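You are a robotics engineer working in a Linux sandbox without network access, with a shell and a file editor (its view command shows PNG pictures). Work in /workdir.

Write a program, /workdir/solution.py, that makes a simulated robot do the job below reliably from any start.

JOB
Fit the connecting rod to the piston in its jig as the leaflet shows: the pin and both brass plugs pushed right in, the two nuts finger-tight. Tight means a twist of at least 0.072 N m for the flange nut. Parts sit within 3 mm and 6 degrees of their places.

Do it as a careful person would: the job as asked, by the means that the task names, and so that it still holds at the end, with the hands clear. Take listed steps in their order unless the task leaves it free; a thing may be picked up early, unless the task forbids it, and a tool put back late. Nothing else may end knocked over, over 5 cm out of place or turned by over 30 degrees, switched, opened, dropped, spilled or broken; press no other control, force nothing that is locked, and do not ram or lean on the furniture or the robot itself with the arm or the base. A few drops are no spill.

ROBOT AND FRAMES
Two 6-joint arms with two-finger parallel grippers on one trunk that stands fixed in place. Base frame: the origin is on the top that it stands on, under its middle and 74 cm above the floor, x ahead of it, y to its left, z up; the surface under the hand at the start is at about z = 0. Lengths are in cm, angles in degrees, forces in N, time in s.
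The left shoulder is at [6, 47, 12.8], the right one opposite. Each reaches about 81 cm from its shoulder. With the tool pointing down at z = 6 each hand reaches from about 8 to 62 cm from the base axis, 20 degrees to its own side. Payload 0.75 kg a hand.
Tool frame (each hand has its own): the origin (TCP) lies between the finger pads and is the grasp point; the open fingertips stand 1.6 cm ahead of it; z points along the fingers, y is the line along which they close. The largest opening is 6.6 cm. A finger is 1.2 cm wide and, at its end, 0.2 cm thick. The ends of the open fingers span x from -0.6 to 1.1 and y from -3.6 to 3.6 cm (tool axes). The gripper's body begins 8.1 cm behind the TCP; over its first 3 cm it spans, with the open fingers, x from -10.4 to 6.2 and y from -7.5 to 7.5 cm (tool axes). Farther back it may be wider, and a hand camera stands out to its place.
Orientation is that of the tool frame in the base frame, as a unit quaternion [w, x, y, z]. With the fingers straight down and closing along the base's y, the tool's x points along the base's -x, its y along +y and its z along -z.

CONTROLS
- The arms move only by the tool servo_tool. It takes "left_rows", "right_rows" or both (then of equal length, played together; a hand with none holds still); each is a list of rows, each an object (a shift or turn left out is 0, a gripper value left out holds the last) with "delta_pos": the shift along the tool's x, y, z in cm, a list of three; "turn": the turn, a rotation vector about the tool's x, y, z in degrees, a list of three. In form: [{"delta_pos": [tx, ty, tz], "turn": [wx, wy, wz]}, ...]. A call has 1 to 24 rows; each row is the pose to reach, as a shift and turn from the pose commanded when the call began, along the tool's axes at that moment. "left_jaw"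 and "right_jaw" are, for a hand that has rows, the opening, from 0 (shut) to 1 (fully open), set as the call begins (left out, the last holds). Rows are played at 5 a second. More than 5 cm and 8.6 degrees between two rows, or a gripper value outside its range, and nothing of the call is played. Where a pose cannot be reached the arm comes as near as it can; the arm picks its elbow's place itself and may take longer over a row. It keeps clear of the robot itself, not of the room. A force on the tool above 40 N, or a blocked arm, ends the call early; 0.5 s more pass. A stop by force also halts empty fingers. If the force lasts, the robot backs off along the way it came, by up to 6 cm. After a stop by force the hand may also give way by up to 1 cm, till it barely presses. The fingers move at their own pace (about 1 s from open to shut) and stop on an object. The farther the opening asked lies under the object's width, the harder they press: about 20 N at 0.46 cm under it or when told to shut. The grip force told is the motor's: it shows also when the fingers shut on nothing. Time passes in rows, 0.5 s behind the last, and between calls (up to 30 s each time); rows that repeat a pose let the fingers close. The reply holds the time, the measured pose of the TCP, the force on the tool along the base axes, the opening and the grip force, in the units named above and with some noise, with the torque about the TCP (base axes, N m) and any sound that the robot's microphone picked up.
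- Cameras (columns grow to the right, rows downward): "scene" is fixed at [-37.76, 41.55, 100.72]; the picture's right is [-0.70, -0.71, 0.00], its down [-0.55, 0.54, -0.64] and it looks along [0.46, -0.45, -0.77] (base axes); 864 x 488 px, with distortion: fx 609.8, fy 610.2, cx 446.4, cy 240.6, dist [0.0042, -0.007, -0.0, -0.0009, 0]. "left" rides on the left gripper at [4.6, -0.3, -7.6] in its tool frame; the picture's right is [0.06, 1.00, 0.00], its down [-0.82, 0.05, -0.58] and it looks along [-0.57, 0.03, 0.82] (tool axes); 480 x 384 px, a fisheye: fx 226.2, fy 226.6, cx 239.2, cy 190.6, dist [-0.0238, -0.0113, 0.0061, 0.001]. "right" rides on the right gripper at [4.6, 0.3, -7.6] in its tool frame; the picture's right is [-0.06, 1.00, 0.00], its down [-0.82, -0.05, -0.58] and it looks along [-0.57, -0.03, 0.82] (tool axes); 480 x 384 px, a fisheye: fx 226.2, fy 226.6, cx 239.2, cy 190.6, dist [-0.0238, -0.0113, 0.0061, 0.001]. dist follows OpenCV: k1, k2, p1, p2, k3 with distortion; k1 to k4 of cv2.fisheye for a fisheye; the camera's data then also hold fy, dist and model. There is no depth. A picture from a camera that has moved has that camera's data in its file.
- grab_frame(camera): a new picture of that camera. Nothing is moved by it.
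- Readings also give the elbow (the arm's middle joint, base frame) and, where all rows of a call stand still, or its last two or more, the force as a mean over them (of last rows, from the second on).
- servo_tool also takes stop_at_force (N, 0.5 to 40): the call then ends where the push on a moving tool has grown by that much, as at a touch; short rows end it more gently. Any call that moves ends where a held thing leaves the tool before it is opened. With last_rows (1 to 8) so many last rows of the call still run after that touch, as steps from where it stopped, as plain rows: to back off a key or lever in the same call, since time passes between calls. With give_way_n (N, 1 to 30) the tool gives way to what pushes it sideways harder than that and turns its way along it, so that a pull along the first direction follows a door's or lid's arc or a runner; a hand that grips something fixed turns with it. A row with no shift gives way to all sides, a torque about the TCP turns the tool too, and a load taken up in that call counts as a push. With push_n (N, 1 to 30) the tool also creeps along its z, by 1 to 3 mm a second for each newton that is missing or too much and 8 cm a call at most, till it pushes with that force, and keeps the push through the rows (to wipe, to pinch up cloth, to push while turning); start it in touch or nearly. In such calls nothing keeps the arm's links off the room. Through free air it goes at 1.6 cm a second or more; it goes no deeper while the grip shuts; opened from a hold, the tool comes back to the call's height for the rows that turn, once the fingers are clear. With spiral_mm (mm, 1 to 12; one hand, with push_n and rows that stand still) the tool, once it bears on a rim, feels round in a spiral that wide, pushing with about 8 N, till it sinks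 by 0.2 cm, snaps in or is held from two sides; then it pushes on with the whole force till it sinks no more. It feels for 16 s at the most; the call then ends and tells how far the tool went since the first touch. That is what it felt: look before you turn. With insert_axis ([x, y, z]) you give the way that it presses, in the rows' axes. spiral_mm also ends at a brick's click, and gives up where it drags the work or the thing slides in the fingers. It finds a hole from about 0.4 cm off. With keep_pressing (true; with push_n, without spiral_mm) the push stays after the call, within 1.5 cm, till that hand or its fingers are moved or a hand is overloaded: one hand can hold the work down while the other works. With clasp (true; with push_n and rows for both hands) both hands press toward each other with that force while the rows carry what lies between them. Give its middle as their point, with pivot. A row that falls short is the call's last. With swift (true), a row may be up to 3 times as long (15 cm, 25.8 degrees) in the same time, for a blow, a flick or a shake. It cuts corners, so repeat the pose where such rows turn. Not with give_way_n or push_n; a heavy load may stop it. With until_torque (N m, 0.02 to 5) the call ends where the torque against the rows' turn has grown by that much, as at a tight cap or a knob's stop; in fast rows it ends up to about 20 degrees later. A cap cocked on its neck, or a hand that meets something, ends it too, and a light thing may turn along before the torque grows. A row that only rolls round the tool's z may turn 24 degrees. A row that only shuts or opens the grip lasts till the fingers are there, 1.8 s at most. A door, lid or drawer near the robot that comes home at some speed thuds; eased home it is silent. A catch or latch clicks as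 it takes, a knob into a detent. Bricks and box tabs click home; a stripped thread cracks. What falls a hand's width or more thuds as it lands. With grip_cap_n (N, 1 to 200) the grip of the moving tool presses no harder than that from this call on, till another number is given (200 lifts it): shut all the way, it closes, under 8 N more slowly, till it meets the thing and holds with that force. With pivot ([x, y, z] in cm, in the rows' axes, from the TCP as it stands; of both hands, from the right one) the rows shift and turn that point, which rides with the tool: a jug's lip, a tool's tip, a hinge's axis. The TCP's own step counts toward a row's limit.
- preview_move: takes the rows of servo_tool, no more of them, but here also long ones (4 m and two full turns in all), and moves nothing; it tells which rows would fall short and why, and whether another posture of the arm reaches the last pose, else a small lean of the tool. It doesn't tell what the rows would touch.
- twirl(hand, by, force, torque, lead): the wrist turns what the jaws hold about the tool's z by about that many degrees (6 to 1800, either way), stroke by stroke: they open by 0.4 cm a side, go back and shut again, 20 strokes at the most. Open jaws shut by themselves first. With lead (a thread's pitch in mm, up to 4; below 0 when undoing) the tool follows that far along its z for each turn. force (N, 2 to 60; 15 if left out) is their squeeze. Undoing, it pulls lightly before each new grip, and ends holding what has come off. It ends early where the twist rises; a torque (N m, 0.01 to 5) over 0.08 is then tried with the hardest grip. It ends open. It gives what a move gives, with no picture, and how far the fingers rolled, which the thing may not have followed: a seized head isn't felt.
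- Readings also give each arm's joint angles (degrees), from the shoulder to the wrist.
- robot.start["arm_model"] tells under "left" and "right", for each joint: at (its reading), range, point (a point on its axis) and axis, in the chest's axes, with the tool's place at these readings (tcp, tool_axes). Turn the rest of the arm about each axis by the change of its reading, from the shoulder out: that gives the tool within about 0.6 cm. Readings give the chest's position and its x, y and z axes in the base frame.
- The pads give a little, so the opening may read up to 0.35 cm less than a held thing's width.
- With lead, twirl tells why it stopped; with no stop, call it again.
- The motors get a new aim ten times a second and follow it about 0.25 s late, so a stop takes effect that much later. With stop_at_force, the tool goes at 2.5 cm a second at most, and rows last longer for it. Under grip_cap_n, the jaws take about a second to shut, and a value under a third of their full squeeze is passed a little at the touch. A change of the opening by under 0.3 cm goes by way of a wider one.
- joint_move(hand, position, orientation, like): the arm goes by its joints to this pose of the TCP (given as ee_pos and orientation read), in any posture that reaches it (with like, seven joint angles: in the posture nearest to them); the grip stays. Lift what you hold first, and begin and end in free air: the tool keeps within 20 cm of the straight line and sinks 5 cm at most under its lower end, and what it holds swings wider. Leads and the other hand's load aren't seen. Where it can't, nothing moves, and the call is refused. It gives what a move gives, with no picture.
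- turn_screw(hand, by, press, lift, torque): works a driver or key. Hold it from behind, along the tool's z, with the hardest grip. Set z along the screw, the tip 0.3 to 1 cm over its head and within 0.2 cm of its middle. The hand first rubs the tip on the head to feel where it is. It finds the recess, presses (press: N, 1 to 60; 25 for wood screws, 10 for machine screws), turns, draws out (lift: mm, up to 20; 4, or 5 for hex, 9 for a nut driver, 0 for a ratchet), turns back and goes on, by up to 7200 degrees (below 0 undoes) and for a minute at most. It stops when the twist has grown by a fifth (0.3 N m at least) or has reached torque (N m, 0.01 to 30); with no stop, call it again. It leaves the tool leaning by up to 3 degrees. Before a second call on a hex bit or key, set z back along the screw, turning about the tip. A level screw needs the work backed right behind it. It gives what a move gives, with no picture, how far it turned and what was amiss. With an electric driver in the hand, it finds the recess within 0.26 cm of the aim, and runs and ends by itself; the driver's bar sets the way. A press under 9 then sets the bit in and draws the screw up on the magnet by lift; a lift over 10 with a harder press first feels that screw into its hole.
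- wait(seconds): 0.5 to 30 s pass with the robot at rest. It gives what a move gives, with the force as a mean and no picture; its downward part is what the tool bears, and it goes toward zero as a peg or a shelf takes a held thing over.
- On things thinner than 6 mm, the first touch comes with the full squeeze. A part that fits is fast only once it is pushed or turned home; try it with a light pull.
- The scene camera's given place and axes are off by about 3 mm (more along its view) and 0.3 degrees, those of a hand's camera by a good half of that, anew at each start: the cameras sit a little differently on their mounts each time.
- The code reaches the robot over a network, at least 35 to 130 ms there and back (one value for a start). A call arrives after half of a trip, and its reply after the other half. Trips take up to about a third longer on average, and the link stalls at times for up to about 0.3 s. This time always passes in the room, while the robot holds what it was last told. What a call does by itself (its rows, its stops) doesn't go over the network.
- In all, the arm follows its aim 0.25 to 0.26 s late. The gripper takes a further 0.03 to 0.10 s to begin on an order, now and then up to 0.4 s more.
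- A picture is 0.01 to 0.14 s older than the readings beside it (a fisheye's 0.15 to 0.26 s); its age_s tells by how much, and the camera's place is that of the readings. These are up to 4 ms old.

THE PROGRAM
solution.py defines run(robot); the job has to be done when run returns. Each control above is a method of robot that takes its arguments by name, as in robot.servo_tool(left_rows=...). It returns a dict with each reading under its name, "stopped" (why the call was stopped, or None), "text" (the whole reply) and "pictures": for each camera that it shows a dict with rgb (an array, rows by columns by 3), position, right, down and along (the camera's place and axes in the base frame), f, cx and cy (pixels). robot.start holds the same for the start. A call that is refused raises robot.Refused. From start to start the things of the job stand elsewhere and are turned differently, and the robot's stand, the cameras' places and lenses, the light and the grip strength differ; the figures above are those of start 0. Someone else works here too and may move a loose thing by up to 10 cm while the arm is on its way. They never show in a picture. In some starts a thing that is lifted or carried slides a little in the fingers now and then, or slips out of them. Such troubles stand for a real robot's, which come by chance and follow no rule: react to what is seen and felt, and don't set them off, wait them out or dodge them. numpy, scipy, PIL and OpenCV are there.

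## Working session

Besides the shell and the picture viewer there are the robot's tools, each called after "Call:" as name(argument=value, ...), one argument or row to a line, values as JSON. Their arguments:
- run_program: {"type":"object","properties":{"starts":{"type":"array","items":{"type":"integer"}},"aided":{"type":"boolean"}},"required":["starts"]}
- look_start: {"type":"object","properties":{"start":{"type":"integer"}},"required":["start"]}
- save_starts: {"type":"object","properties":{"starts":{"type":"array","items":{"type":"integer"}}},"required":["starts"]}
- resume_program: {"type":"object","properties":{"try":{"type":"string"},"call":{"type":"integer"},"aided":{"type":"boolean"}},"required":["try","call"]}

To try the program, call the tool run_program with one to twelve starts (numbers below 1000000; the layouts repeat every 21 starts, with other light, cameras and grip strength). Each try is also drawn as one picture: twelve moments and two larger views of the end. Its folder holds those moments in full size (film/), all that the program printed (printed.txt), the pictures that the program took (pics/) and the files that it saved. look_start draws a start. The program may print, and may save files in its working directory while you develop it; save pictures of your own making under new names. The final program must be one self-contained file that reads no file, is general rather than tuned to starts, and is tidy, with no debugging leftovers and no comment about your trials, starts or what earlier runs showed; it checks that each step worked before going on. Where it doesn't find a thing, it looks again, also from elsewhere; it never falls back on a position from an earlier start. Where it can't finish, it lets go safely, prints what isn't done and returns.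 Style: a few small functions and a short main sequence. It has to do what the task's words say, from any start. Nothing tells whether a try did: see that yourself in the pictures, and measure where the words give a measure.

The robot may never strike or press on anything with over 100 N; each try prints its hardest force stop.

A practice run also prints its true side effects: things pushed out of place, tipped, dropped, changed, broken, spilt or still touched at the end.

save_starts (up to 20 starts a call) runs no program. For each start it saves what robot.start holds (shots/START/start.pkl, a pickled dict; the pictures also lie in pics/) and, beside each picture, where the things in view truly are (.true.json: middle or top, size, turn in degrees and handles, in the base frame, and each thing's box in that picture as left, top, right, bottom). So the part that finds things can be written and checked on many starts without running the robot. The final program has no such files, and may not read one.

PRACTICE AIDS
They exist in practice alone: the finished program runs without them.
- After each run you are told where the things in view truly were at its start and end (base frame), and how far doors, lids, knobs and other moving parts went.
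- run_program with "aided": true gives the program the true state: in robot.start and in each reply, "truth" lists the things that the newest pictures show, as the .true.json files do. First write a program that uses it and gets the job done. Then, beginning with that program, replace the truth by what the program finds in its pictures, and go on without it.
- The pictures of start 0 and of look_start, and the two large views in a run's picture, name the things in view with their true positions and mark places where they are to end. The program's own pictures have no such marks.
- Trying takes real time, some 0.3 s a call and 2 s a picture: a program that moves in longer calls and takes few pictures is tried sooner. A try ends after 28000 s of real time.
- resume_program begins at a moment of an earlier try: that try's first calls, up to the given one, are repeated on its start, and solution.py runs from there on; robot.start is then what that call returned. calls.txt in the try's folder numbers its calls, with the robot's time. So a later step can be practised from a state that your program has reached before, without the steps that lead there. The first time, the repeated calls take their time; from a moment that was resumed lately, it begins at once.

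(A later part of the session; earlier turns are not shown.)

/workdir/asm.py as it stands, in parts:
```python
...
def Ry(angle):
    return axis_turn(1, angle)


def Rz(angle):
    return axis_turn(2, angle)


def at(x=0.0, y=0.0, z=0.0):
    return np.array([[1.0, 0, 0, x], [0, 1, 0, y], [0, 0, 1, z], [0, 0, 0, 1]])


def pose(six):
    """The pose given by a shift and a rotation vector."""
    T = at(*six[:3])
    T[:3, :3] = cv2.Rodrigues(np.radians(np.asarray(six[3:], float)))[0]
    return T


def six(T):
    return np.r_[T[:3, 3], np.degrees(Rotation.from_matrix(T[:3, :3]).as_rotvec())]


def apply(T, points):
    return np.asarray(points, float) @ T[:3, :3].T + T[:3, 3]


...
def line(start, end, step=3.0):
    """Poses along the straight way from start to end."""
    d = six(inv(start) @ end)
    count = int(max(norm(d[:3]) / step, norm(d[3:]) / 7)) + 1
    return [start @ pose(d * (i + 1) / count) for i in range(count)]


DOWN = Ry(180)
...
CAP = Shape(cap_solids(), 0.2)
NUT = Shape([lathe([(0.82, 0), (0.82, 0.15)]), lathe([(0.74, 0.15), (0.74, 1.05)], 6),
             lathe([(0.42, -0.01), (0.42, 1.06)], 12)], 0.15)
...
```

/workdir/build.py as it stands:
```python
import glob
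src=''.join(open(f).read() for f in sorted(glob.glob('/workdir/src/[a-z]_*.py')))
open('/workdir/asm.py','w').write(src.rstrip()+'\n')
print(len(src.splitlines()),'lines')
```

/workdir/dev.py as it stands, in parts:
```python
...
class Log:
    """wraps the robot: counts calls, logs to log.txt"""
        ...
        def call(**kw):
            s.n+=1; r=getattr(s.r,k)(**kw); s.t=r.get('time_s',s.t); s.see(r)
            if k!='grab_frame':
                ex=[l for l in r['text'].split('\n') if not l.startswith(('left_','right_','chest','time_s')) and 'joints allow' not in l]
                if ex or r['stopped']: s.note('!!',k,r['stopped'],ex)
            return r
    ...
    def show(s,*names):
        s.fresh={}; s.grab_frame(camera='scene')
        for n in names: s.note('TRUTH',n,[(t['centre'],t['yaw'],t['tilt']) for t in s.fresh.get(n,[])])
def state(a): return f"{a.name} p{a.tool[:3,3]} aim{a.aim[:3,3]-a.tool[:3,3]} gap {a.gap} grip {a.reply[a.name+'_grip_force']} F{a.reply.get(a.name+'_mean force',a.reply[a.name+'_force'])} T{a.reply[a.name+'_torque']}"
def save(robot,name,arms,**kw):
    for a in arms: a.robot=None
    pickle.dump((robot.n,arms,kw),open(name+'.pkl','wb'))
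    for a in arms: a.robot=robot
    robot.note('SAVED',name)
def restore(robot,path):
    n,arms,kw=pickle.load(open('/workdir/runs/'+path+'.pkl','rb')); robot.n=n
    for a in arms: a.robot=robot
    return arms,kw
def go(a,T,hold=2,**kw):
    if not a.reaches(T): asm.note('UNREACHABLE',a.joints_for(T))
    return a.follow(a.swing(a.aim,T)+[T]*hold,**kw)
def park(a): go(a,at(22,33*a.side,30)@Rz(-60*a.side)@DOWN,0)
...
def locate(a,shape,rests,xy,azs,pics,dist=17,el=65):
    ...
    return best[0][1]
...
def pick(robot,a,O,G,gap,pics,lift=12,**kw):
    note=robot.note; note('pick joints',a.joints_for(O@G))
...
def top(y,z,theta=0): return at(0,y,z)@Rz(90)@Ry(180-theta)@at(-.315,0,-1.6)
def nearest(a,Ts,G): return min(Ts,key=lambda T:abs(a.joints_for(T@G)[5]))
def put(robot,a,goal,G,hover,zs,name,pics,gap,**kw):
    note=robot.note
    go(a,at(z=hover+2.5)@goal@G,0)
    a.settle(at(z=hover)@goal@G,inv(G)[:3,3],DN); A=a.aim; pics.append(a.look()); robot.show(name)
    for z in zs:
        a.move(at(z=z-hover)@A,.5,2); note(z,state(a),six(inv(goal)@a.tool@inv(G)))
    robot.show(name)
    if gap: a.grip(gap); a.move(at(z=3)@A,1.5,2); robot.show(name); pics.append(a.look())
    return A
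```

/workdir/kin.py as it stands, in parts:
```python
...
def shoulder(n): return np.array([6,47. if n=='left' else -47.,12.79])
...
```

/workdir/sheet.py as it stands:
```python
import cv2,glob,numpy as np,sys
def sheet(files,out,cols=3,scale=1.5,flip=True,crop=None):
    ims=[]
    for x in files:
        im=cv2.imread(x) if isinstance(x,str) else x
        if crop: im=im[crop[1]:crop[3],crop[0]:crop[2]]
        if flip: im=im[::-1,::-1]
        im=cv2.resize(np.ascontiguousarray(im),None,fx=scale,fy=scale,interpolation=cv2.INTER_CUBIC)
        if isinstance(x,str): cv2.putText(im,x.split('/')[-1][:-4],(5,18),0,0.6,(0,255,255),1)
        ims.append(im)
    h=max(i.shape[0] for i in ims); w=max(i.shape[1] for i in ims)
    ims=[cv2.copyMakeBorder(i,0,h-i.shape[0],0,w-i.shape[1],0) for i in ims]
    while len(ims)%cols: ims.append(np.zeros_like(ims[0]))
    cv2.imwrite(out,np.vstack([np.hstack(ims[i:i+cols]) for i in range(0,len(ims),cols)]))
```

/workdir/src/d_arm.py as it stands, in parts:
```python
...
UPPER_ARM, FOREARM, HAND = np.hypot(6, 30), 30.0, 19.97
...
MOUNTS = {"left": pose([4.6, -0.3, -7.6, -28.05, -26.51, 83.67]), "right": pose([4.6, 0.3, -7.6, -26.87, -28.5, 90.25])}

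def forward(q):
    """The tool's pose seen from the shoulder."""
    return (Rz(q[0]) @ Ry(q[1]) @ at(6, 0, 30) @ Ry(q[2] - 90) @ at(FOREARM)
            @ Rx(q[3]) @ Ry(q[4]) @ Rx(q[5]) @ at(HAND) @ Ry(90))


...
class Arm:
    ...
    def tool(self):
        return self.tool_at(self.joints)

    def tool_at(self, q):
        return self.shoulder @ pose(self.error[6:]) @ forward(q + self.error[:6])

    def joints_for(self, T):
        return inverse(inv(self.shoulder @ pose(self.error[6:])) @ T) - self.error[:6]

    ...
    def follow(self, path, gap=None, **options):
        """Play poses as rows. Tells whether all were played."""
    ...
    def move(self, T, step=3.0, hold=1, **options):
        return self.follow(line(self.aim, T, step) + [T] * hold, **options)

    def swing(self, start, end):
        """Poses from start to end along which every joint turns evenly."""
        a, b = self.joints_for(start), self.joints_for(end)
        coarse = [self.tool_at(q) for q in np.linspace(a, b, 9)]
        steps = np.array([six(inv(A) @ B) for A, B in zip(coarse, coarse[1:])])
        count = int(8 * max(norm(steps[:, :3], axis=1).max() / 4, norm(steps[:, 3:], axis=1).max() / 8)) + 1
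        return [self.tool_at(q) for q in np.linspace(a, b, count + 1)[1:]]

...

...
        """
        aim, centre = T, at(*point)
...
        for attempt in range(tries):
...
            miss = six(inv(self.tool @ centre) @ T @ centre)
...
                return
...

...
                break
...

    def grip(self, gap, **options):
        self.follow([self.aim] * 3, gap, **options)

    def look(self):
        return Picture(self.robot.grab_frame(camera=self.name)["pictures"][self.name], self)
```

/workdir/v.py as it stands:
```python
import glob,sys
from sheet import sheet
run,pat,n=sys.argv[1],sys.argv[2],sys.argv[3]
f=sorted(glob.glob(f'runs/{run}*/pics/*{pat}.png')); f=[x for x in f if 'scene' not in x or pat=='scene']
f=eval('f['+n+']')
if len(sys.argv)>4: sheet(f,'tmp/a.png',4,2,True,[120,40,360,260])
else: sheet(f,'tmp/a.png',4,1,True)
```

```bash
cd /workdir && cat runs/018_start9/log.txt | sed 's/np.float64//g; s/ T\[[^]]*\]//'; python v.py 018 t -16: z
```

```text
[171 246s] locate [((0.66), -3), ((0.66), 177), ((0.52), -4), ((0.52), 176), ((0.3), -163), ((0.3), 17)] [23.14 12.02  1.55 -0.    0.   -3.15]
[171 246s] pick joints [-61.72  18.85 106.12  -5.35  57.39  33.22]
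[174 252s] settle [-0.6  -0.01 -0.26] [ 0.63 -0.01  0.12]
[175 254s] settle [-0.15  0.04 -0.12] [0.14 0.02 0.52]
[176 256s] settle [-0.15  0.08 -0.  ] [0.2  0.26 0.33]
[177 258s] settle [-0.13  0.02 -0.05] [0.04 0.24 0.26]
[180 261s] left p[23.2  10.86  2.06] aim[-0.92  0.06 -0.5 ] gap 1.79 grip 26.4 F[2.32, -0.65, 4.79] [ 0.02  0.13 -0.16 -0.15 -0.41 -0.59]
[181 265s] left p[22.45 10.89 24.93] aim[-0.17  0.03  0.63] gap 1.79 grip 25.1 F[-0.66, 1.3, -1.41]
[183 265s] TRUTH rod shell [([22.5, 12.2, 23.7], -2.0, 4)]
[183 265s] believed [ 22.4   12.06  24.45   1.09  -2.59 175.85]
[185 270s] settle [-0.37  0.23  0.63] [ 1.03  0.72 -0.05]
[186 272s] settle [-0.09  0.02  0.32] [ 0.54 -0.34 -0.15]
[187 274s] settle [0.   0.02 0.12] [ 0.17 -0.13 -0.15]
[188 277s] settle [-0.03 -0.1   0.17] [0.13 0.09 0.5 ]
[189 279s] settle [-0.09 -0.01 -0.22] [-0.29  0.07 -0.25]
[191 279s] TRUTH rod shell [([16.0, 0.1, 18.5], 92.0, 2)]
[192 280s] 1 left p[17.1  0.1 18.9] aim[-0.39  0.25  0.86] gap 1.79 grip 25.7 F[1.14, -3.76, 0.59] [ 0.04 -0.05  1.19  0.2  -0.22  0.18]
[193 282s] 0.6 left p[17.09  0.06 18.6 ] aim[-0.38  0.28  0.76] gap 1.79 grip 25.8 F[1.19, -3.95, 0.82] [ 0.08 -0.05  0.89  0.2  -0.33  0.12]
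[194 283s] 0.3 left p[17.09  0.1  18.24] aim[-0.38  0.24  0.82] gap 1.79 grip 25.9 F[1.6, -4.68, 2.12] [ 0.03 -0.05  0.53  0.2  -0.33  0.17]
[195 284s] 0.1 left p[17.1   0.12 18.24] aim[-0.39  0.22  0.62] gap 1.79 grip 25.9 F[1.78, -5.31, 2.83] [ 0.02 -0.05  0.52  0.3  -0.68  0.13]
[196 284s] TRUTH rod shell [([15.9, 0.0, 16.9], 92.0, 2)]
[199 288s] TRUTH rod shell [([15.9, 0.0, 16.4], 90.0, 7)]
[202 293s] SAVED shell
[206 297s] locate [((0.58), -119), ((0.58), 61), ((0.35), -129), ((0.35), 51), ((0.29), 77), ((0.29), -103)] [  27.35  -31.04    1.7     0.      0.   -119.5 ]
[206 297s] pick joints [ 36.19  -2.33 135.07  -0.68  47.51  63.93]
[209 305s] settle [-0.19 -0.16 -0.4 ] [ 1.32 -0.13 -0.02]
[210 307s] settle [ 0.12 -0.16  0.05] [ 0.07 -0.37 -0.13]
[211 309s] settle [-0.03 -0.09  0.03] [-0.2  -0.06 -0.02]
[214 313s] right p[ 27.6  -31.12   2.59] aim[-0.08 -0.3  -0.25] gap 2.74 grip 26.0 F[0.7, 0.49, 1.88] [ 0.05  0.05  0.11  0.17 -0.05  0.01]
[215 316s] right p[ 27.26 -31.56  25.76] aim[0.26 0.14 0.58] gap 2.74 grip 25.6 F[-0.22, 0.2, -1.62]
[217 316s] TRUTH setting mandrel [([27.0, -31.4, 24.8], 60.0, 1)]
[217 316s] believed [  27.    -31.49   24.87   -1.46   -0.14 -119.42]
[219 322s] settle [-0.24 -0.04  0.23] [-0.17  0.25 -0.07]
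[220 324s] settle [ 0.01 -0.06  0.  ] [-0.17  0.24 -0.07]
[221 326s] settle [-0.01  0.01  0.19] [-0.29  0.02 -0.07]
[222 328s] settle [ 0.07 -0.01  0.26] [-0.29 -0.09  0.39]
[223 330s] settle [ 0.02 -0.02 -0.1 ] [-0.18 -0.1  -0.19]
[225 330s] TRUTH setting mandrel [([15.9, 0.0, 19.4], 89.0, 1)]
[226 332s] 1.5 right p[16.21  0.06 19.4 ] aim[-0.13 -0.09  0.74] gap 2.74 grip 25.6 F[1.43, 5.47, 0.94] [ 0.   -0.05  1.31 -0.1  -0.29 -0.18]
[227 333s] 0.8 right p[16.23  0.09 18.82] aim[-0.15 -0.13  0.62] gap 2.74 grip 25.7 F[1.55, 5.65, 1.4] [-0.04 -0.04  0.73 -0.1  -0.17 -0.18]
[228 335s] 0.3 right p[16.22  0.05 18.4 ] aim[-0.14 -0.09  0.54] gap 2.74 grip 26.1 F[2.32, 5.16, 1.26] [ 0.01 -0.04  0.31 -0.1  -0.18 -0.18]
[229 336s] 0 right p[16.23  0.04 18.17] aim[-0.15 -0.07  0.47] gap 2.74 grip 25.6 F[2.32, 5.27, 1.96] [ 0.02 -0.03  0.08  0.01 -0.06 -0.18]
[230 337s] -0.3 right p[16.24  0.06 18.14] aim[-0.16 -0.09  0.2 ] gap 2.74 grip 25.9 F[1.86, 4.15, 3.83] [-0.01 -0.02  0.05  0.01  0.28 -0.18]
[231 337s] TRUTH setting mandrel [([16.0, 0.0, 17.2], 89.0, 1)]
[234 341s] TRUTH setting mandrel [([16.0, 0.0, 17.2], 90.0, 3)]
[236 341s] TRUTH rod shell [([16.0, 0.0, 16.4], 90.0, 0)]
[238 346s] SAVED mandrel
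[242 350s] locate [((0.63), -177), ((0.63), 3), ((0.19), -29), ((0.19), 151), ((0.19), -145), ((0.19), 35)] [  33.43    3.24   -0.     -0.      0.   -176.82]
[242 350s] pick joints [-55.31  38.89  69.36  -5.31  74.15  33.2 ]
[245 357s] settle [-0.49  0.15 -0.28] [ 0.61 -0.2   0.02]
[246 359s] settle [ 0.07 -0.24  0.79] [-0.43 -0.68  0.06]
[247 361s] settle [ 0.06 -0.19  0.64] [-0.44 -0.53 -0.09]
[248 363s] settle [-0.04 -0.05 -0.2 ] [ 0.07  0.24 -0.05]
[251 367s] left p[33.51  2.88  3.75] aim[-0.46 -0.07 -0.23] gap 1.91 grip 26.0 F[-0.47, 1.36, 1.54] [-0.05  0.06 -0.95 -0.56 -0.74 -0.06]
[252 368s] !! servo_tool stopped in row 4 (left hand): the held thing left the tool; the commanded pose is now the measured one ['stopped in row 4 (left hand): the held thing left the tool; the commanded pose is now the measured one']
[252 368s] left p[33.44  3.06  5.63] aim[0. 0. 0.] gap 0.0 grip 20.3 F[-0.2, -1.0, 0.6]
[254 368s] TRUTH rod cap [([32.8, 3.7, 1.1], -177.0, 0)]
[254 368s] believed [  33.31    3.49    1.89   -0.93    1.74 -176.64]
[257 375s] settle [-0.3   0.08  1.17] [1.35 0.02 0.02]
[258 377s] settle [0.08 0.   0.1 ] [-0.17  0.04 -0.04]
[259 379s] settle [-0.01  0.05 -0.13] [-0.05 -0.1   0.15]
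[260 381s] settle [0.06 0.01 0.12] [ 0.19 -0.07 -0.23]
[261 383s] settle [ 0.03  0.02 -0.07] [-0.17 -0.09  0.23]
[263 383s] TRUTH rod cap [([32.8, 3.7, 1.1], -177.0, 0)]
[264 385s] 3.2 left p[16.34  0.05 24.25] aim[-0.19  0.22  1.14] gap 0.0 grip 20.4 F[1.65, -5.5, 2.16] [ 0.02 -0.03  3.29 -0.06 -0.17  0.22]
[265 386s] 2.8 left p[16.32  0.12 23.76] aim[-0.18  0.16  1.22] gap 0.0 grip 20.6 F[1.95, -5.19, 1.78] [-0.05 -0.04  2.8  -0.03 -0.16  0.23]
[266 388s] 2.2 left p[16.3   0.1  23.24] aim[-0.16  0.17  1.14] gap 0.0 grip 20.5 F[1.51, -4.78, 1.82] [-0.03 -0.06  2.28 -0.   -0.16  0.24]
[267 389s] 1.5 left p[16.28  0.12 22.38] aim[-0.13  0.15  1.3 ] gap 0.0 grip 20.8 F[1.17, -5.25, 1.54] [-0.06 -0.09  1.43 -0.08 -0.03  0.09]
[268 391s] 0.7 left p[16.28  0.1  21.69] aim[-0.13  0.18  1.2 ] gap 0.0 grip 20.3 F[1.2, -4.97, 1.6] [-0.03 -0.09  0.73 -0.06 -0.13  0.06]
[269 391s] TRUTH rod cap [([32.8, 3.7, 1.1], -177.0, 0)]
[272 394s] TRUTH rod cap [([32.8, 3.7, 1.1], -177.0, 0)]
[274 394s] TRUTH rod shell [([16.0, 0.0, 16.4], 90.0, 0)]
[274 394s] TRUTH setting mandrel [([16.0, 0.0, 17.2], 90.0, 3)]
[276 399s] SAVED cap
```

View /workdir/tmp/a.png

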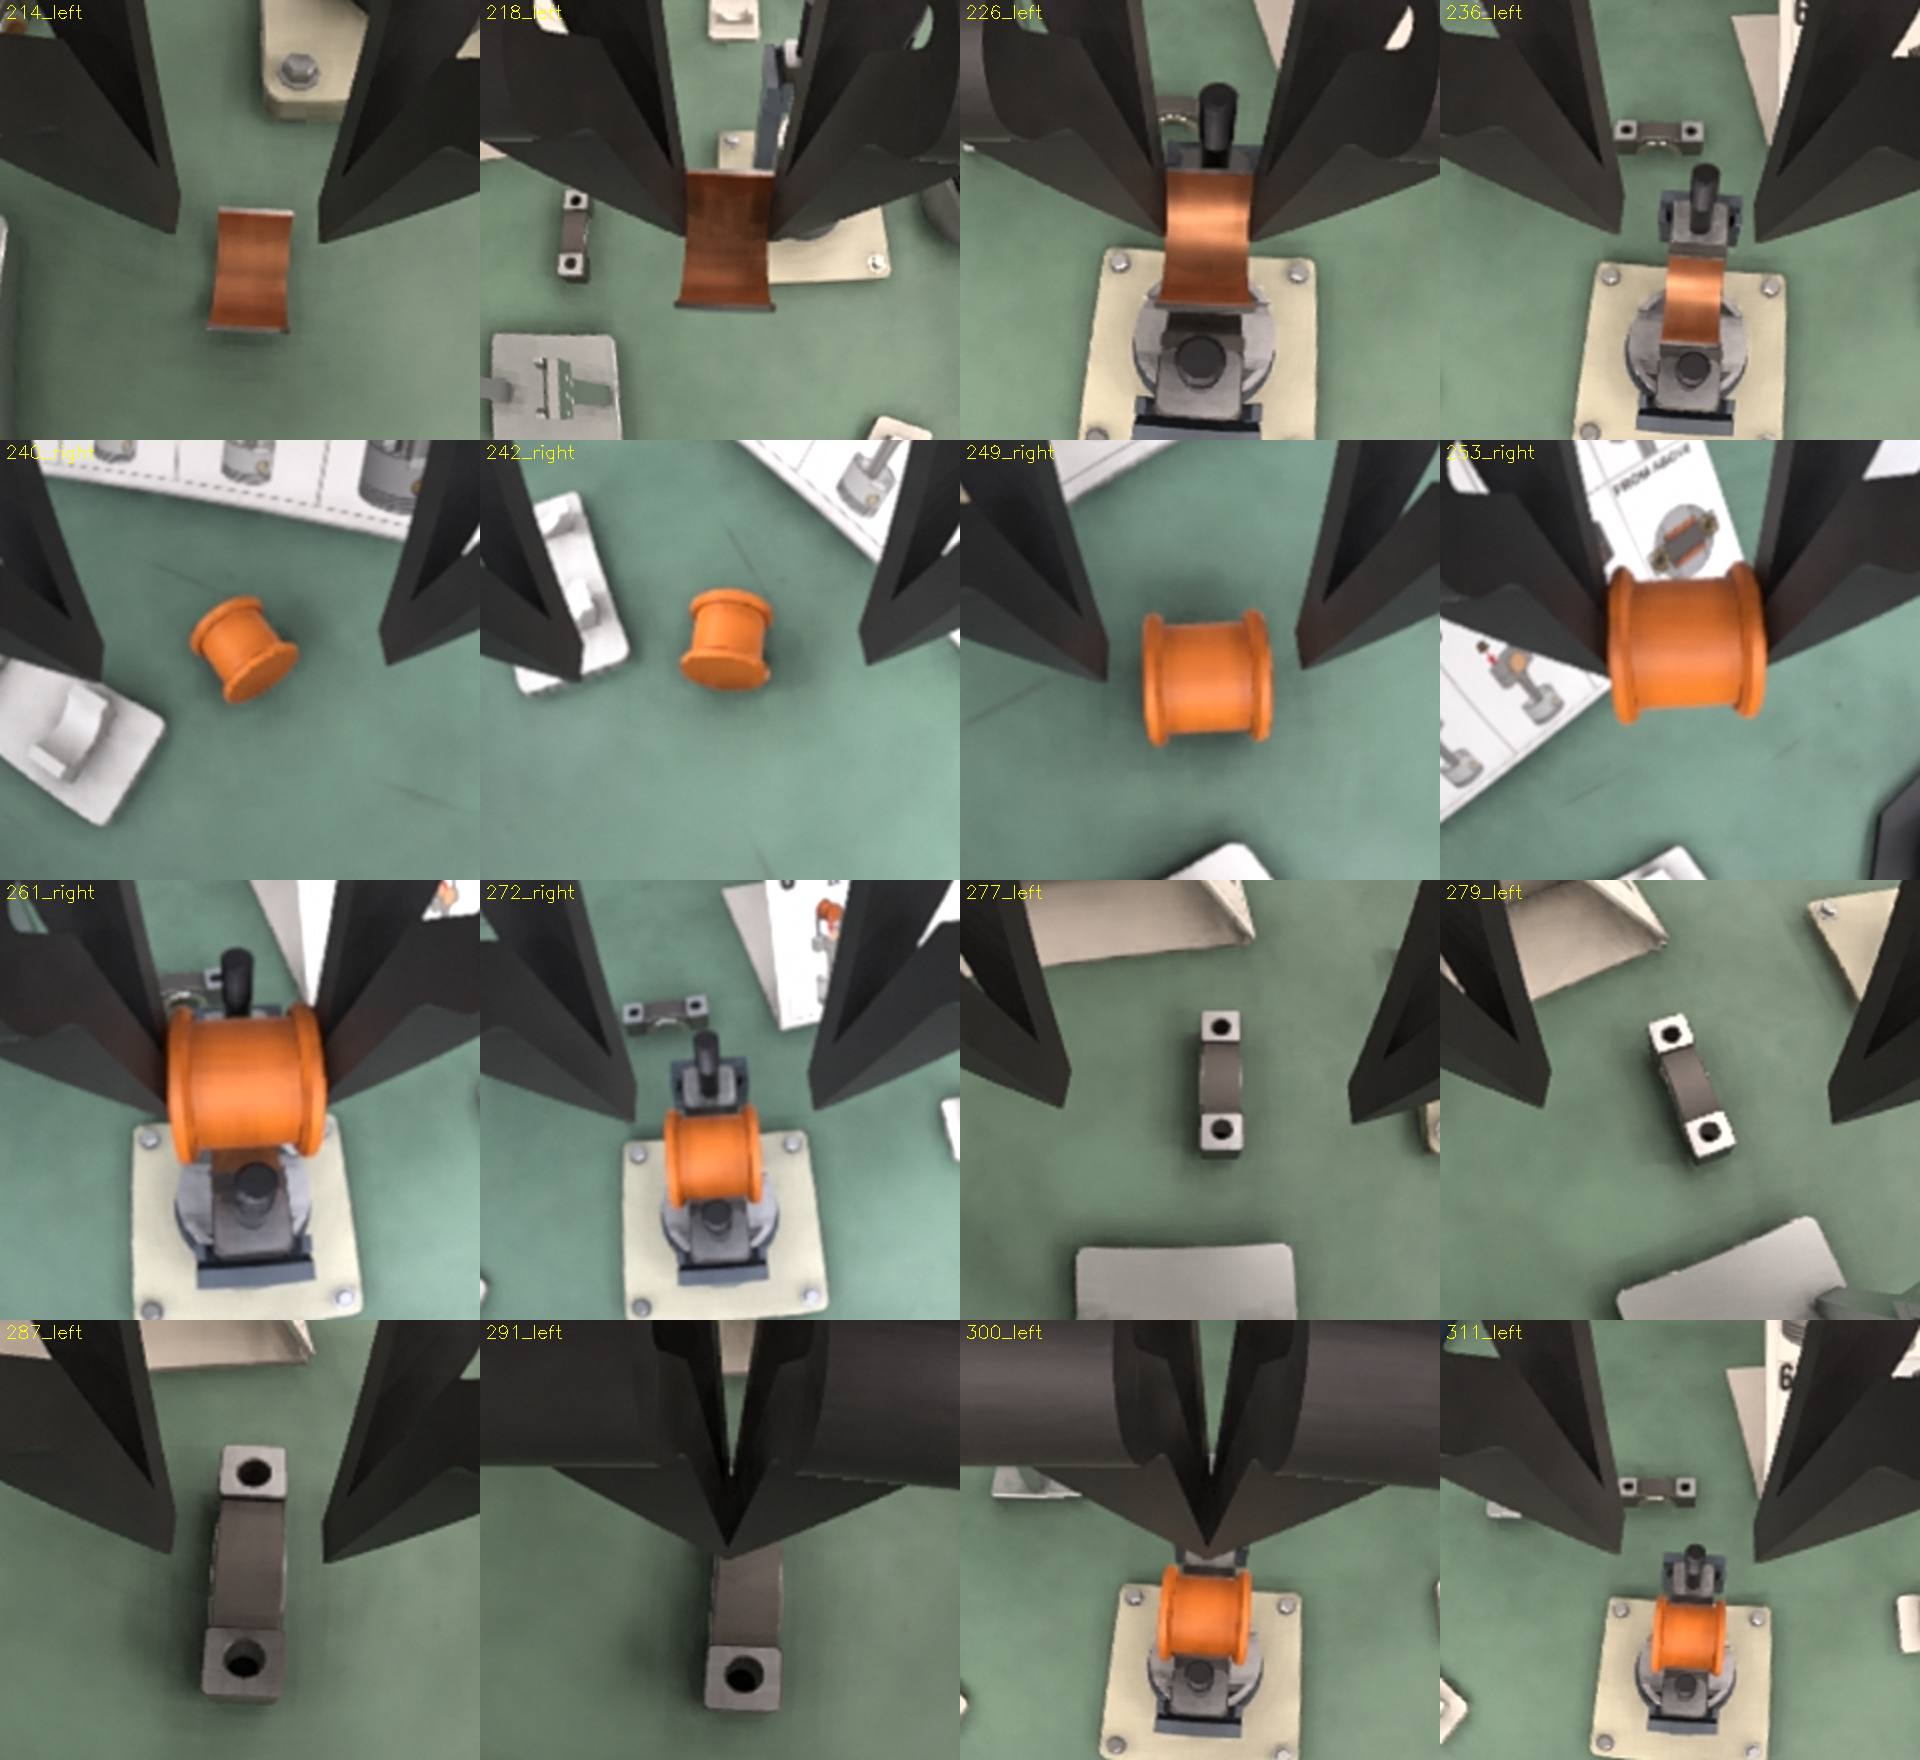

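```bash
cd /workdir
python - <<'E'
s=open('src/d_arm.py').read()
a=s.index('    def settle'); b=s.index('    def grip')
s=s[:a]+'''    def settle(self, T, point, way, tolerance=0.07, tries=5):
        """Come precisely to T, judged at a point of the tool, ready to go on along a way.

        Friction leaves each joint short of its aim, but alike after a like run-up: the miss is learned and made up for.
        """
        aim, centre = T, at(*point)
        trend = self.joints_for(at(*way) @ T) - self.joints_for(T)
        run_up = np.clip(1.2 * trend, -5, 5) + np.sign(trend) * RUN_UP
        for attempt in range(tries):
            q = self.joints_for(aim)
            path = [self.tool_at(q - run_up * part) for part in (1, 1, 0.7, 0.4, 0.2, 0.08, 0, 0, 0)]
            self.follow(line(self.aim, path[0]) + path[1:])
            miss = six(inv(self.tool @ centre) @ T @ centre)
            shift = T[:3, :3] @ miss[:3]
            note("settle", shift, miss[3:])
            if norm(np.cross(shift, way)) < tolerance and abs(shift @ way) < 0.25 and norm(miss[3:]) < 0.8:
                return
            aim = aim @ centre @ pose(miss * (0.7 if attempt else 1)) @ inv(centre)

    def advance(self, T, point, way, most=0.6):
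        """Go straight on till a point of the tool is as far along the way as it is at T. Gives what is still missing."""
        start, goal = self.aim, apply(T, point)
        distance = missing = (goal - apply(self.tool, point)) @ way
        limit = distance + most
        for _ in range(4):
            self.move(at(*(distance * way)) @ start, 0.5, 2)
            missing = (goal - apply(self.tool, point)) @ way
            note("advance", distance, goal - apply(self.tool, point), self.reply[self.name + "_force"])
            if missing < 0.08 or distance >= limit or self.reply["stopped"]:
                break
            distance = min(distance + missing, limit)
        return missing

'''+s[b:]
s=s.replace('''MOUNTS =''','''RUN_UP = np.array([0.9, 1.5, 1.1, 0.8, 0.8, 0.8])
MOUNTS =''')
open('src/d_arm.py','w').write(s)
s=open('dev.py').read()
a=s.index('def pick('); b=s.index('def top(')
s=s[:a]+'''DN=np.array([0,0,-1.])
def pick(robot,a,O,G,gap,pics,lift=12,**kw):
    note=robot.note; note('pick joints',a.joints_for(O@G))
    go(a,at(z=10)@O@G,0,gap=gap); a.move(at(z=4.5)@O@G,2,0)
    a.settle(at(z=2)@O@G,[0,0,1.6],DN,.1,4); pics.append(a.look())
    a.advance(O@G,[0,0,1.6],DN); a.grip(0,**kw); note(state(a),six(inv(O@G)@a.tool)); G=inv(O)@a.tool
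    a.move(at(z=lift)@a.aim,2,2); note(state(a)); pics.append(a.look()); return G
'''+s[b:]
s=s.replace("A=a.settle(at(z=hover)@goal@G,inv(G)[:3,3],[.7,0,1.3]);","a.settle(at(z=hover)@goal@G,inv(G)[:3,3],DN); A=a.aim;")
open('dev.py','w').write(s)
E
python build.py
cat > solution.py <<'E'
import sys; sys.path.insert(0,'/workdir')
from dev import *
def run(robot):
    robot=Log(robot); note=robot.note
    arms,kw=restore(robot,'018_start9/mandrel'); cal=kw['cal']; L,R=arms; J=cal.jig; pics=[]
    goals=[J@at(z=17.2)@Rz(a) for a in (0,180)]
    O=locate(L,CAP,[at()],(33.4,3.4),(-90,-110),pics,22,70); G=top(0,1.0); O=nearest(L,[O,O@Rz(180)],G)
    G=pick(robot,L,O,G,3.4,pics,18); robot.show('rod cap'); note('believed',six(L.tool@inv(G))); go(L,at(22,10,26)@DOWN)
    put(robot,L,nearest(L,goals,G),G,3.8,[3.2,2.8,2.2,1.5,.9],'rod cap',pics,3); robot.show('rod shell','setting mandrel'); park(L); L.grip(6.6)
    save(robot,'cap',arms,cal=cal,pics=pics)
    O=locate(R,NUT,[at()],(5.6,-19.4),(60,110),pics,17); G=at(z=1.85)@DOWN; O=nearest(R,[O@Rz(a) for a in range(30,360,60)],G@Rz(30))@Rz(-30)
    O=nearest(R,[O@Rz(a) for a in range(0,360,60)],G)
    G=pick(robot,R,O,G,2.8,pics,22); robot.show('flange nut'); note('believed',six(R.tool@inv(G)),'in hand',six(inv(G)))
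    goal=nearest(R,[J@at(0,2.55,20.5)@Rz(a) for a in range(0,360,30)],G)
    put(robot,R,goal,G,.6,[.2,-.1,-.4,-.7],'flange nut',pics,0); pics.append(R.look())
    save(robot,'nuton',arms,cal=cal,pics=pics,goal=goal,G=G)
    for k in range(3):
        R.reply=robot.twirl(hand='right',by=720,lead=1.25,torque=.08); note(state(R),six(inv(goal)@R.tool@inv(G)),R.joints); robot.show('flange nut','rod cap'); pics.append(R.look())
    save(robot,'twirled',arms,cal=cal,pics=pics,goal=goal,G=G)
E
```

```text
532 lines
```

Call:
resume_program(
  try="018_start9",
  call=238,
  aided=true,
)

```text
start 9: the program ran to its end; ended at 637 s after 72 calls; force stops 0; side effects: none; picture: runs/019_start9/film.png
truly, at the start (base frame, cm): connecting rod middle [34.3, 15.5, 9.0], turned -84.0 degrees; gudgeon pin middle [-0.1, 26.3, 0.8], turned 57.0 degrees; pin plug middle [4.4, 19.7, 0.7], turned -175.0 degrees; pin plug middle [15.5, 35.8, 0.7], turned 19.0 degrees; rod shell middle [23.0, 12.1, 0.8], turned -3.0 degrees; setting mandrel middle [27.4, -31.1, 1.7], turned 60.0 degrees; rod cap middle [33.4, 3.4, 1.1], turned -176.0 degrees; flange nut middle [5.6, -19.4, 0.5], turned -69.0 degrees; flange nut middle [1.1, -27.4, 0.5], turned 114.0 degrees; piston middle [16.0, 0.0, 7.1], turned -90.0 degrees; rod holder middle [34.3, 15.5, 6.1], turned -84.0 degrees; leaflet middle [45.2, -24.9, 13.3], turned -79.0 degrees; mandrel holder middle [21.0, -24.0, 1.1], turned -90.0 degrees; pin holder middle [13.2, 26.0, 1.1], turned -118.0 degrees; blue bench bin middle [59.0, 47.0, 3.8], turned -87.0 degrees; nut holder middle [9.0, -29.0, 0.9], turned -90.0 degrees
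truly, at the end (base frame, cm): connecting rod middle [16.0, 0.0, 13.3], turned -91.0 degrees; pin plug middle [15.5, 35.8, 0.7], turned 19.0 degrees; setting mandrel middle [16.0, 0.0, 17.2], turned 89.0 degrees; rod cap middle [16.0, 0.0, 18.3], turned -91.0 degrees; flange nut middle [18.5, 0.0, 20.1], turned 84.0 degrees; flange nut middle [1.1, -27.4, 0.5], turned 114.0 degrees; piston middle [16.0, 0.0, 7.1], turned -90.0 degrees; rod holder middle [34.1, 15.7, 6.1], turned -84.0 degrees; pin holder middle [13.2, 26.0, 1.1], turned -118.0 degrees; mandrel holder middle [21.0, -24.0, 1.1], turned -90.0 degrees; nut holder middle [9.0, -29.0, 0.9], turned -90.0 degrees; leaflet middle [45.2, -24.9, 13.3], turned -79.0 degrees
```

```bash
cd /workdir && cat runs/019_start9/log.txt | sed 's/np.float64//g'; python v.py 019 t -12: z
```

```text
[242 350s] locate [((0.63), 3), ((0.63), -177), ((0.19), -29), ((0.19), 151), ((0.18), -146), ((0.18), 34)] [33.43  3.25 -0.    0.    0.    3.23]
[242 350s] pick joints [-55.29  39.01  69.54  -5.31  73.84  33.17]
[245 357s] settle [-0.69 -0.01 -0.3 ] [ 0.54 -0.29  0.44]
[246 359s] settle [ 0.07 -0.03  0.03] [ 0.29  0.37 -0.03]
[248 361s] advance 1.97 [ 0.11 -0.03 -0.05] [0.2, -0.1, 0.5]
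[249 363s] left p[33.3   2.96  2.6 ] aim[-0.52 -0.02 -0.27] gap 1.9 grip 26.1 F[0.19, 0.5, 3.25] T[0.04, 0.01, -0.02] [ 0.03 -0.15 -0.   -0.17 -0.15  0.24]
[250 366s] left p[32.94  2.98 19.81] aim[-0.17 -0.05  0.52] gap 1.9 grip 26.1 F[-2.99, 4.2, -3.44] T[-0.05, -0.03, -0.01]
[252 366s] TRUTH rod cap [([33.0, 3.4, 18.4], -177.0, 1)]
[252 366s] believed [  33.05    3.31   17.21   -0.84    1.07 -176.63]
[255 374s] settle [-0.54  0.31  0.54] [0.98 0.48 0.01]
[256 376s] settle [ 0.01 -0.04  0.63] [1.07 0.02 0.28]
[257 378s] settle [0.01 0.   0.33] [ 0.2  -0.36 -0.06]
[258 381s] settle [0.27 0.02 0.18] [ 0.27 -0.14 -0.04]
[259 383s] settle [-0.03  0.05  0.05] [0.05 0.09 0.09]
[261 383s] TRUTH rod cap [([16.0, -0.3, 22.1], -90.0, 0)]
[262 385s] 3.2 left p[16.3  -0.23 23.09] aim[-0.34  0.49  1.25] gap 1.9 grip 25.9 F[1.59, -5.22, 0.98] T[0.05, 0.04, 0.01] [ 0.09  0.02  3.28  0.22 -0.18 -0.03]
[263 386s] 2.8 left p[16.29 -0.2  23.09] aim[-0.33  0.46  0.86] gap 1.9 grip 26.0 F[2.03, -5.36, 2.67] T[0.05, 0.04, 0.0] [ 0.08  0.01  3.28  0.32 -0.64 -0.08]
[264 388s] 2.2 left p[16.28 -0.13 23.09] aim[-0.32  0.38  0.26] gap 1.9 grip 26.2 F[1.91, -5.66, 6.23] T[0.03, 0.07, -0.02] [ 0.05  0.02  3.28  0.64 -1.58  0.04]
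[265 389s] 1.5 left p[16.27 -0.09 23.1 ] aim[-0.31  0.34 -0.45] gap 1.9 grip 26.1 F[1.54, -4.54, 10.04] T[0.06, 0.12, -0.03] [ 0.06  0.03  3.28  0.94 -2.62 -0.07]
[266 391s] 0.9 left p[16.26 -0.04 23.1 ] aim[-0.3   0.29 -1.06] gap 1.9 grip 26.4 F[1.51, -4.58, 13.26] T[0.05, 0.07, -0.02] [ 0.04  0.02  3.29  1.03 -3.53 -0.05]
[267 391s] TRUTH rod cap [([16.0, -0.2, 21.7], -90.0, 3)]
[270 394s] TRUTH rod cap [([16.0, 0.0, 18.3], -90.0, 0)]
[272 394s] TRUTH rod shell []
[272 394s] TRUTH setting mandrel [([16.0, 0.0, 17.2], 90.0, 1)]
[274 399s] SAVED cap
[278 404s] locate [((0.55), 84), ((0.55), -156), ((0.55), -36), ((0.55), 144), ((0.55), 24), ((0.55), -96)] [  5.51 -19.26  -0.    -0.    -0.    83.99]
[278 404s] pick joints [ 90.93   0.8  134.12  -0.76  45.91   5.25]
[281 411s] settle [-0.02 -0.22 -0.44] [-0.4   1.08  0.37]
[282 413s] settle [-0.04 -0.09  0.05] [-0.23  0.01 -0.1 ]
[284 415s] advance 1.95 [-0.06 -0.13 -0.03] [0.2, 1.0, 1.3]
[285 417s] right p[  5.54 -19.2    1.79] aim[-0.04 -0.25 -0.32] gap 1.32 grip 25.4 F[-0.37, 0.78, 4.1] T[-0.08, -0.04, -0.01] [-0.06 -0.03  0.06  0.14 -0.08  0.1 ]
[286 420s] right p[  5.53 -19.64  23.06] aim[-0.03  0.19  0.41] gap 1.32 grip 26.3 F[0.2, -0.21, -1.33] T[0.04, -0.02, 0.02]
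[288 420s] TRUTH flange nut [([5.6, -19.8, 21.8], -66.0, 1), ([1.1, -27.4, 0.5], 114.0, 0)]
[288 420s] believed [  5.49 -19.75  21.27  -1.41   1.22  83.87] in hand [   0.06    0.03    1.79   -0.16 -179.92    0.22]
[290 425s] settle [ 0.32 -0.21  0.56] [-0.32 -0.51  0.51]
[291 428s] settle [-0.08  0.01  0.11] [-0.34 -0.    0.09]
[292 430s] settle [-0.08 -0.04 -0.01] [-0.19 -0.05 -0.17]
[293 432s] settle [0.02 0.01 0.05] [ 0.02 -0.19  0.25]
[295 432s] TRUTH flange nut [([18.6, 0.0, 21.6], -90.0, 0), ([1.1, -27.4, 0.5], 114.0, 0)]
[296 434s] 0.2 right p[18.69  0.04 22.43] aim[ 0.13 -0.25  0.69] gap 1.32 grip 25.9 F[1.64, 5.6, 1.82] T[-0.05, -0.01, 0.04] [ 0.03 -0.08  0.15  0.02  0.19  0.09]
[297 435s] -0.1 right p[18.65 -0.01 22.21] aim[ 0.17 -0.2   0.62] gap 1.32 grip 25.9 F[0.9, 5.73, 2.28] T[-0.04, -0.01, 0.0] [-0.02 -0.06 -0.08  0.16 -0.02  0.09]
[298 437s] -0.4 right p[18.59  0.   22.05] aim[ 0.23 -0.22  0.48] gap 1.32 grip 25.9 F[0.99, 5.11, 2.21] T[-0.04, 0.08, 0.05] [-0.03  0.01 -0.24  0.36 -0.13  0.09]
[299 438s] -0.7 right p[18.57 -0.01 21.97] aim[ 0.26 -0.21  0.26] gap 1.32 grip 25.7 F[0.7, 5.47, 3.95] T[-0.07, 0.05, -0.02] [-0.05  0.02 -0.32  0.46 -0.18  0.09]
[300 438s] TRUTH flange nut [([18.6, 0.0, 20.7], -90.0, 0), ([1.1, -27.4, 0.5], 114.0, 0)]
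[301 438s] SAVED nuton
[302 505s] !! twirl None ['fingers rolled: 720.0', 'strokes: 6']
[302 505s] right p[18.56 -0.   21.13] aim[ 0.27 -0.21  1.1 ] gap 4.26 grip 0.1 F[0.23, 0.31, -0.16] T[0.01, -0.01, 0.04] [-0.03  0.03 -1.16  0.23 -0.85  1.43] [75.38 26.59 56.22 -0.73 96.93 11.7 ]
[303 505s] TRUTH flange nut [([18.5, 0.0, 20.4], -89.0, 0), ([1.1, -27.4, 0.5], 114.0, 0)]
[303 505s] TRUTH rod cap [([16.0, 0.0, 18.3], -90.0, 0)]
[305 583s] !! twirl None ['fingers rolled: 720.0', 'strokes: 6']
[305 583s] right p[18.6   0.09 21.48] aim[ 0.23 -0.31  0.74] gap 6.53 grip 0.0 F[-0.41, -1.62, -1.41] T[0.02, 0.0, 0.04] [ 0.08  0.03 -0.81 -0.16 -1.3   2.5 ] [75.56 26.67 55.41 -1.21 97.31 10.72]
[306 583s] TRUTH flange nut [([18.5, 0.0, 20.2], -87.0, 0), ([1.1, -27.4, 0.5], 114.0, 0)]
[306 583s] TRUTH rod cap [([15.9, -0.1, 18.3], -90.0, 0)]
[308 636s] !! twirl the twist at the wrist rose to the torque asked for ['fingers rolled: 160.0', 'strokes: 4', 'stopped: the twist at the wrist rose to the torque asked for']
[308 636s] right p[18.1  -0.17 20.94] aim[ 0.72 -0.05  1.28] gap 6.47 grip 0.1 F[-0.44, -1.39, -0.67] T[0.01, -0.05, -0.03] [ -0.35   0.24  -1.35  -0.28  -0.11 119.67] [  75.78   26.33   57.     -0.57   96.99 -106.12]
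[309 636s] TRUTH flange nut [([18.5, 0.0, 20.1], 84.0, 0), ([1.1, -27.4, 0.5], 114.0, 0)]
[309 636s] TRUTH rod cap [([16.0, 0.0, 18.3], -91.0, 0)]
[310 636s] SAVED twirled
```

View /workdir/tmp/a.png

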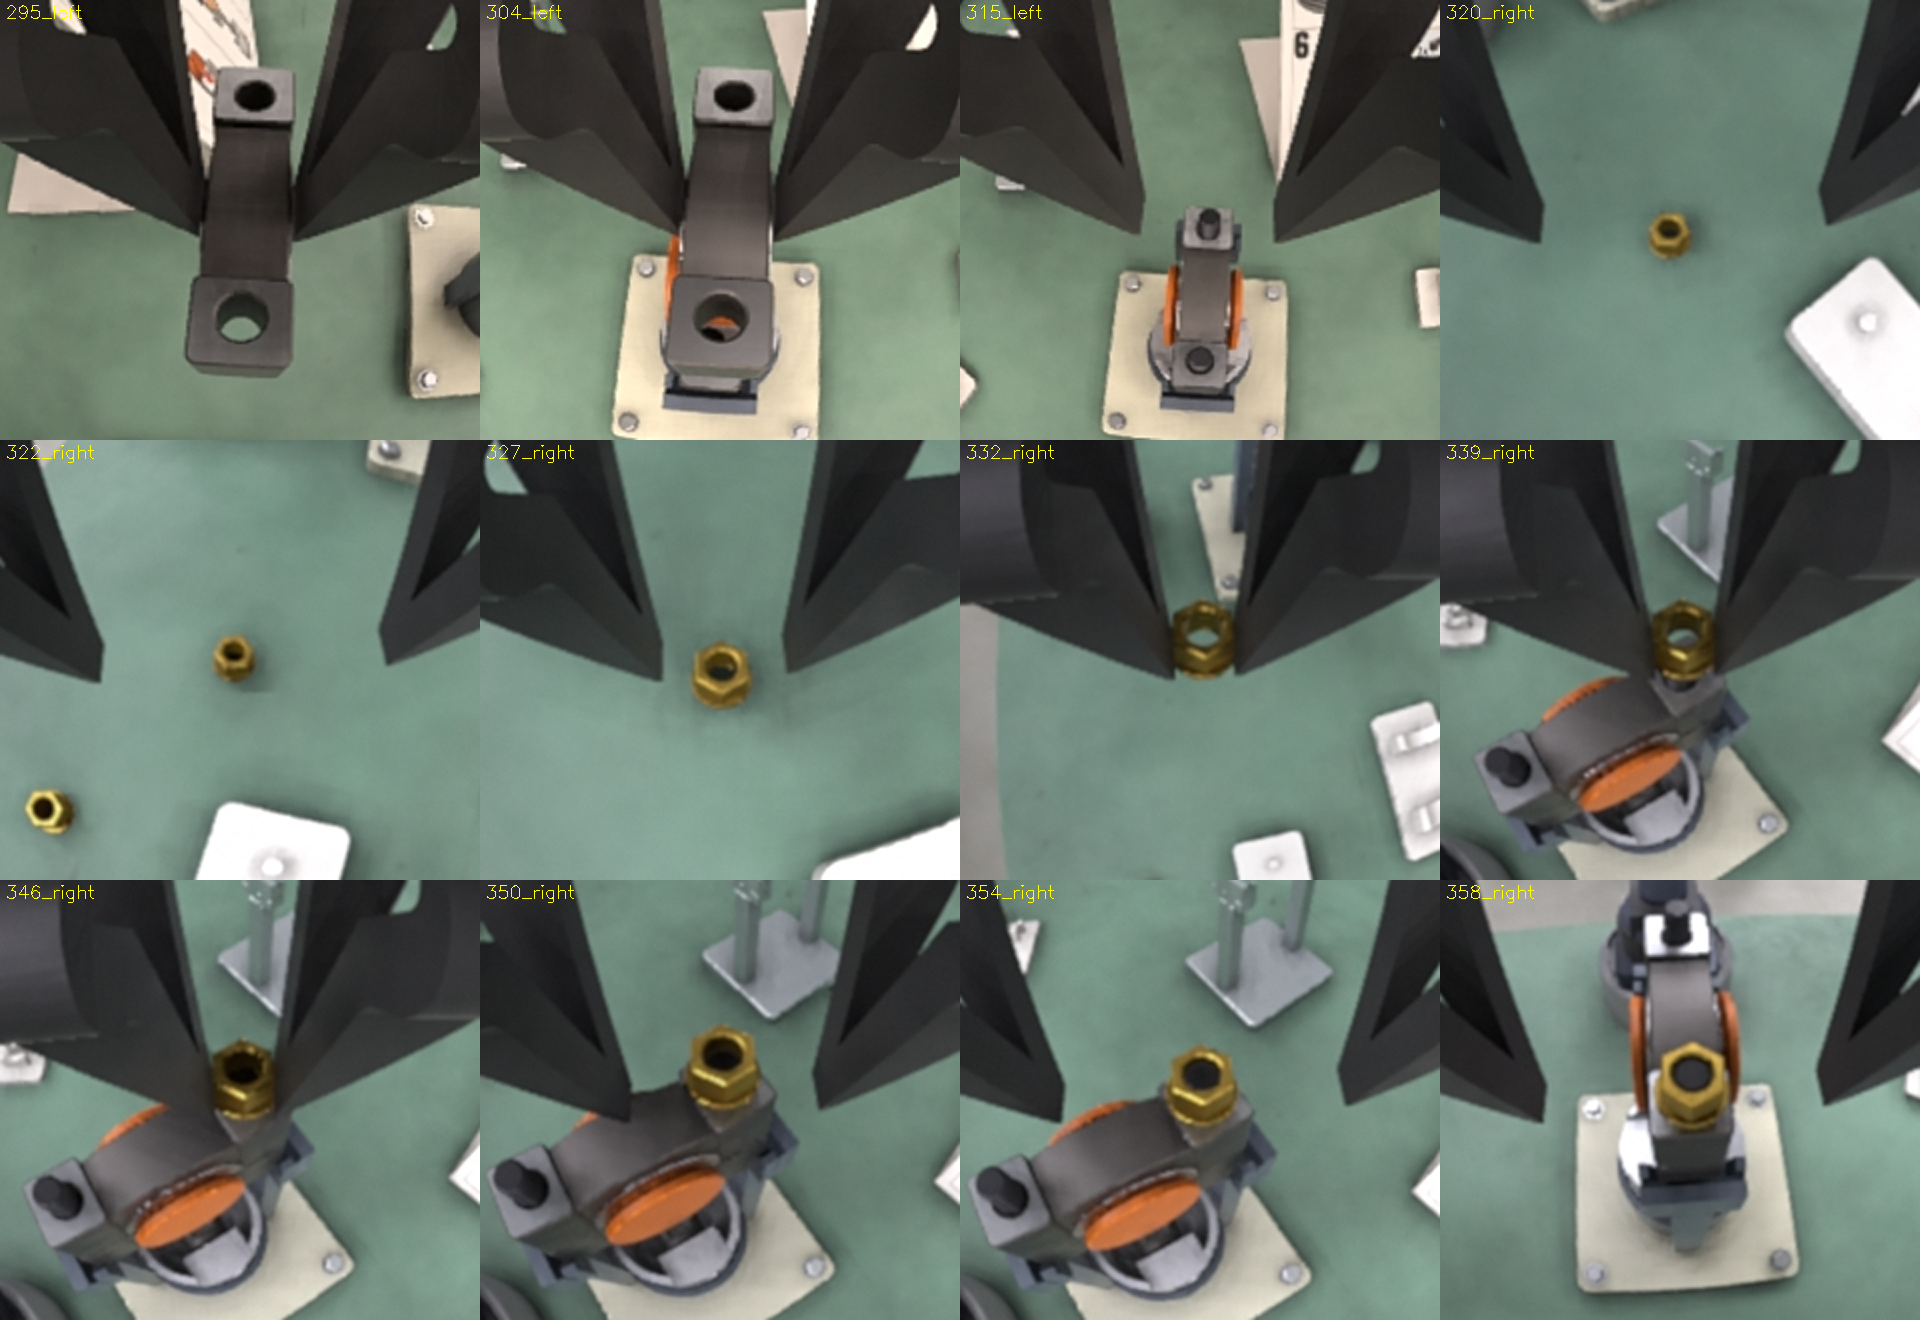

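```bash
cd /workdir
cat > solution.py <<'E'
import sys; sys.path.insert(0,'/workdir')
from dev import *
def run(robot):
    raw=robot; robot=Log(robot); note=robot.note
    arms,kw=restore(robot,'019_start9/twirled'); cal=kw['cal']; L,R=arms; J=cal.jig; goal,G=kw['goal'],kw['G']
    t0=time.time()
    for tq in (.12,.2):
        R.reply=robot.twirl(hand='right',by=120,lead=1.25,torque=tq); note(state(R),six(inv(goal)@R.tool@inv(G)),R.joints,time.time()-t0); robot.show('flange nut','rod cap')
    R.sent=R.reading; R.move(at(z=3)@R.aim); note(state(R)); park(R); note(state(R))
    T=R.shoulder@forward([40,0,90,0,80,0]); q=Rotation.from_matrix(T[:3,:3]).as_quat()
    R.reply=robot.joint_move(hand='right',position=list(T[:3,3]),orientation=[q[3],*q[:3]]); R.sent=T; note(state(R),R.joints); note(R.reply['text'])
    park(R); note(state(R))
    rng=np.random.default_rng(0); out=[]; t0=time.time()
    while len(out)<400 and time.time()-t0<240:
        if len(out)%4: r=rng.uniform(11,26); a=rng.uniform(-30,130); x,y=6+r*np.cos(np.radians(a)),-47+r*np.sin(np.radians(a))
        else: r=rng.uniform(7,17); a=rng.uniform(-130,10); x,y=r*np.cos(np.radians(a)),r*np.sin(np.radians(a))
        T=at(x,y,1.8)@Rz(rng.uniform(0,360))@Ry(180-rng.choice([0,20,40]))
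        H=at(z=16)@T; q=R.joints_for(T); qh=R.joints_for(H)
        if q[2]>177 or abs(q[5])>165 or abs(qh[5])>165 or q[4]<10 or qh[4]>123 or abs(q[3])>150 or abs(q[5]-qh[5])>120: continue
        S=R.swing(R.aim,H); path=[S[int(i)] for i in np.linspace(0,len(S)-1,9)[1:]]+[at(z=z)@T for z in (12,8,6,4,2,0)]
        cm=[R.shoulder@forward(R.joints_for(P)) for P in path]
        rows=[six(inv(R.sent)@C) for C in cm]
        try: txt=raw.preview_move(right_rows=[{"delta_pos": list(d[:3]), "turn": list(d[3:])} for d in rows])['text']
        except raw.Refused as e: txt='REFUSED '+str(e)
        out.append((cm,txt)); pickle.dump(out,open('prev.pkl','wb'))
    note(len(out),time.time()-t0)
E
```

```text
(no output)
```

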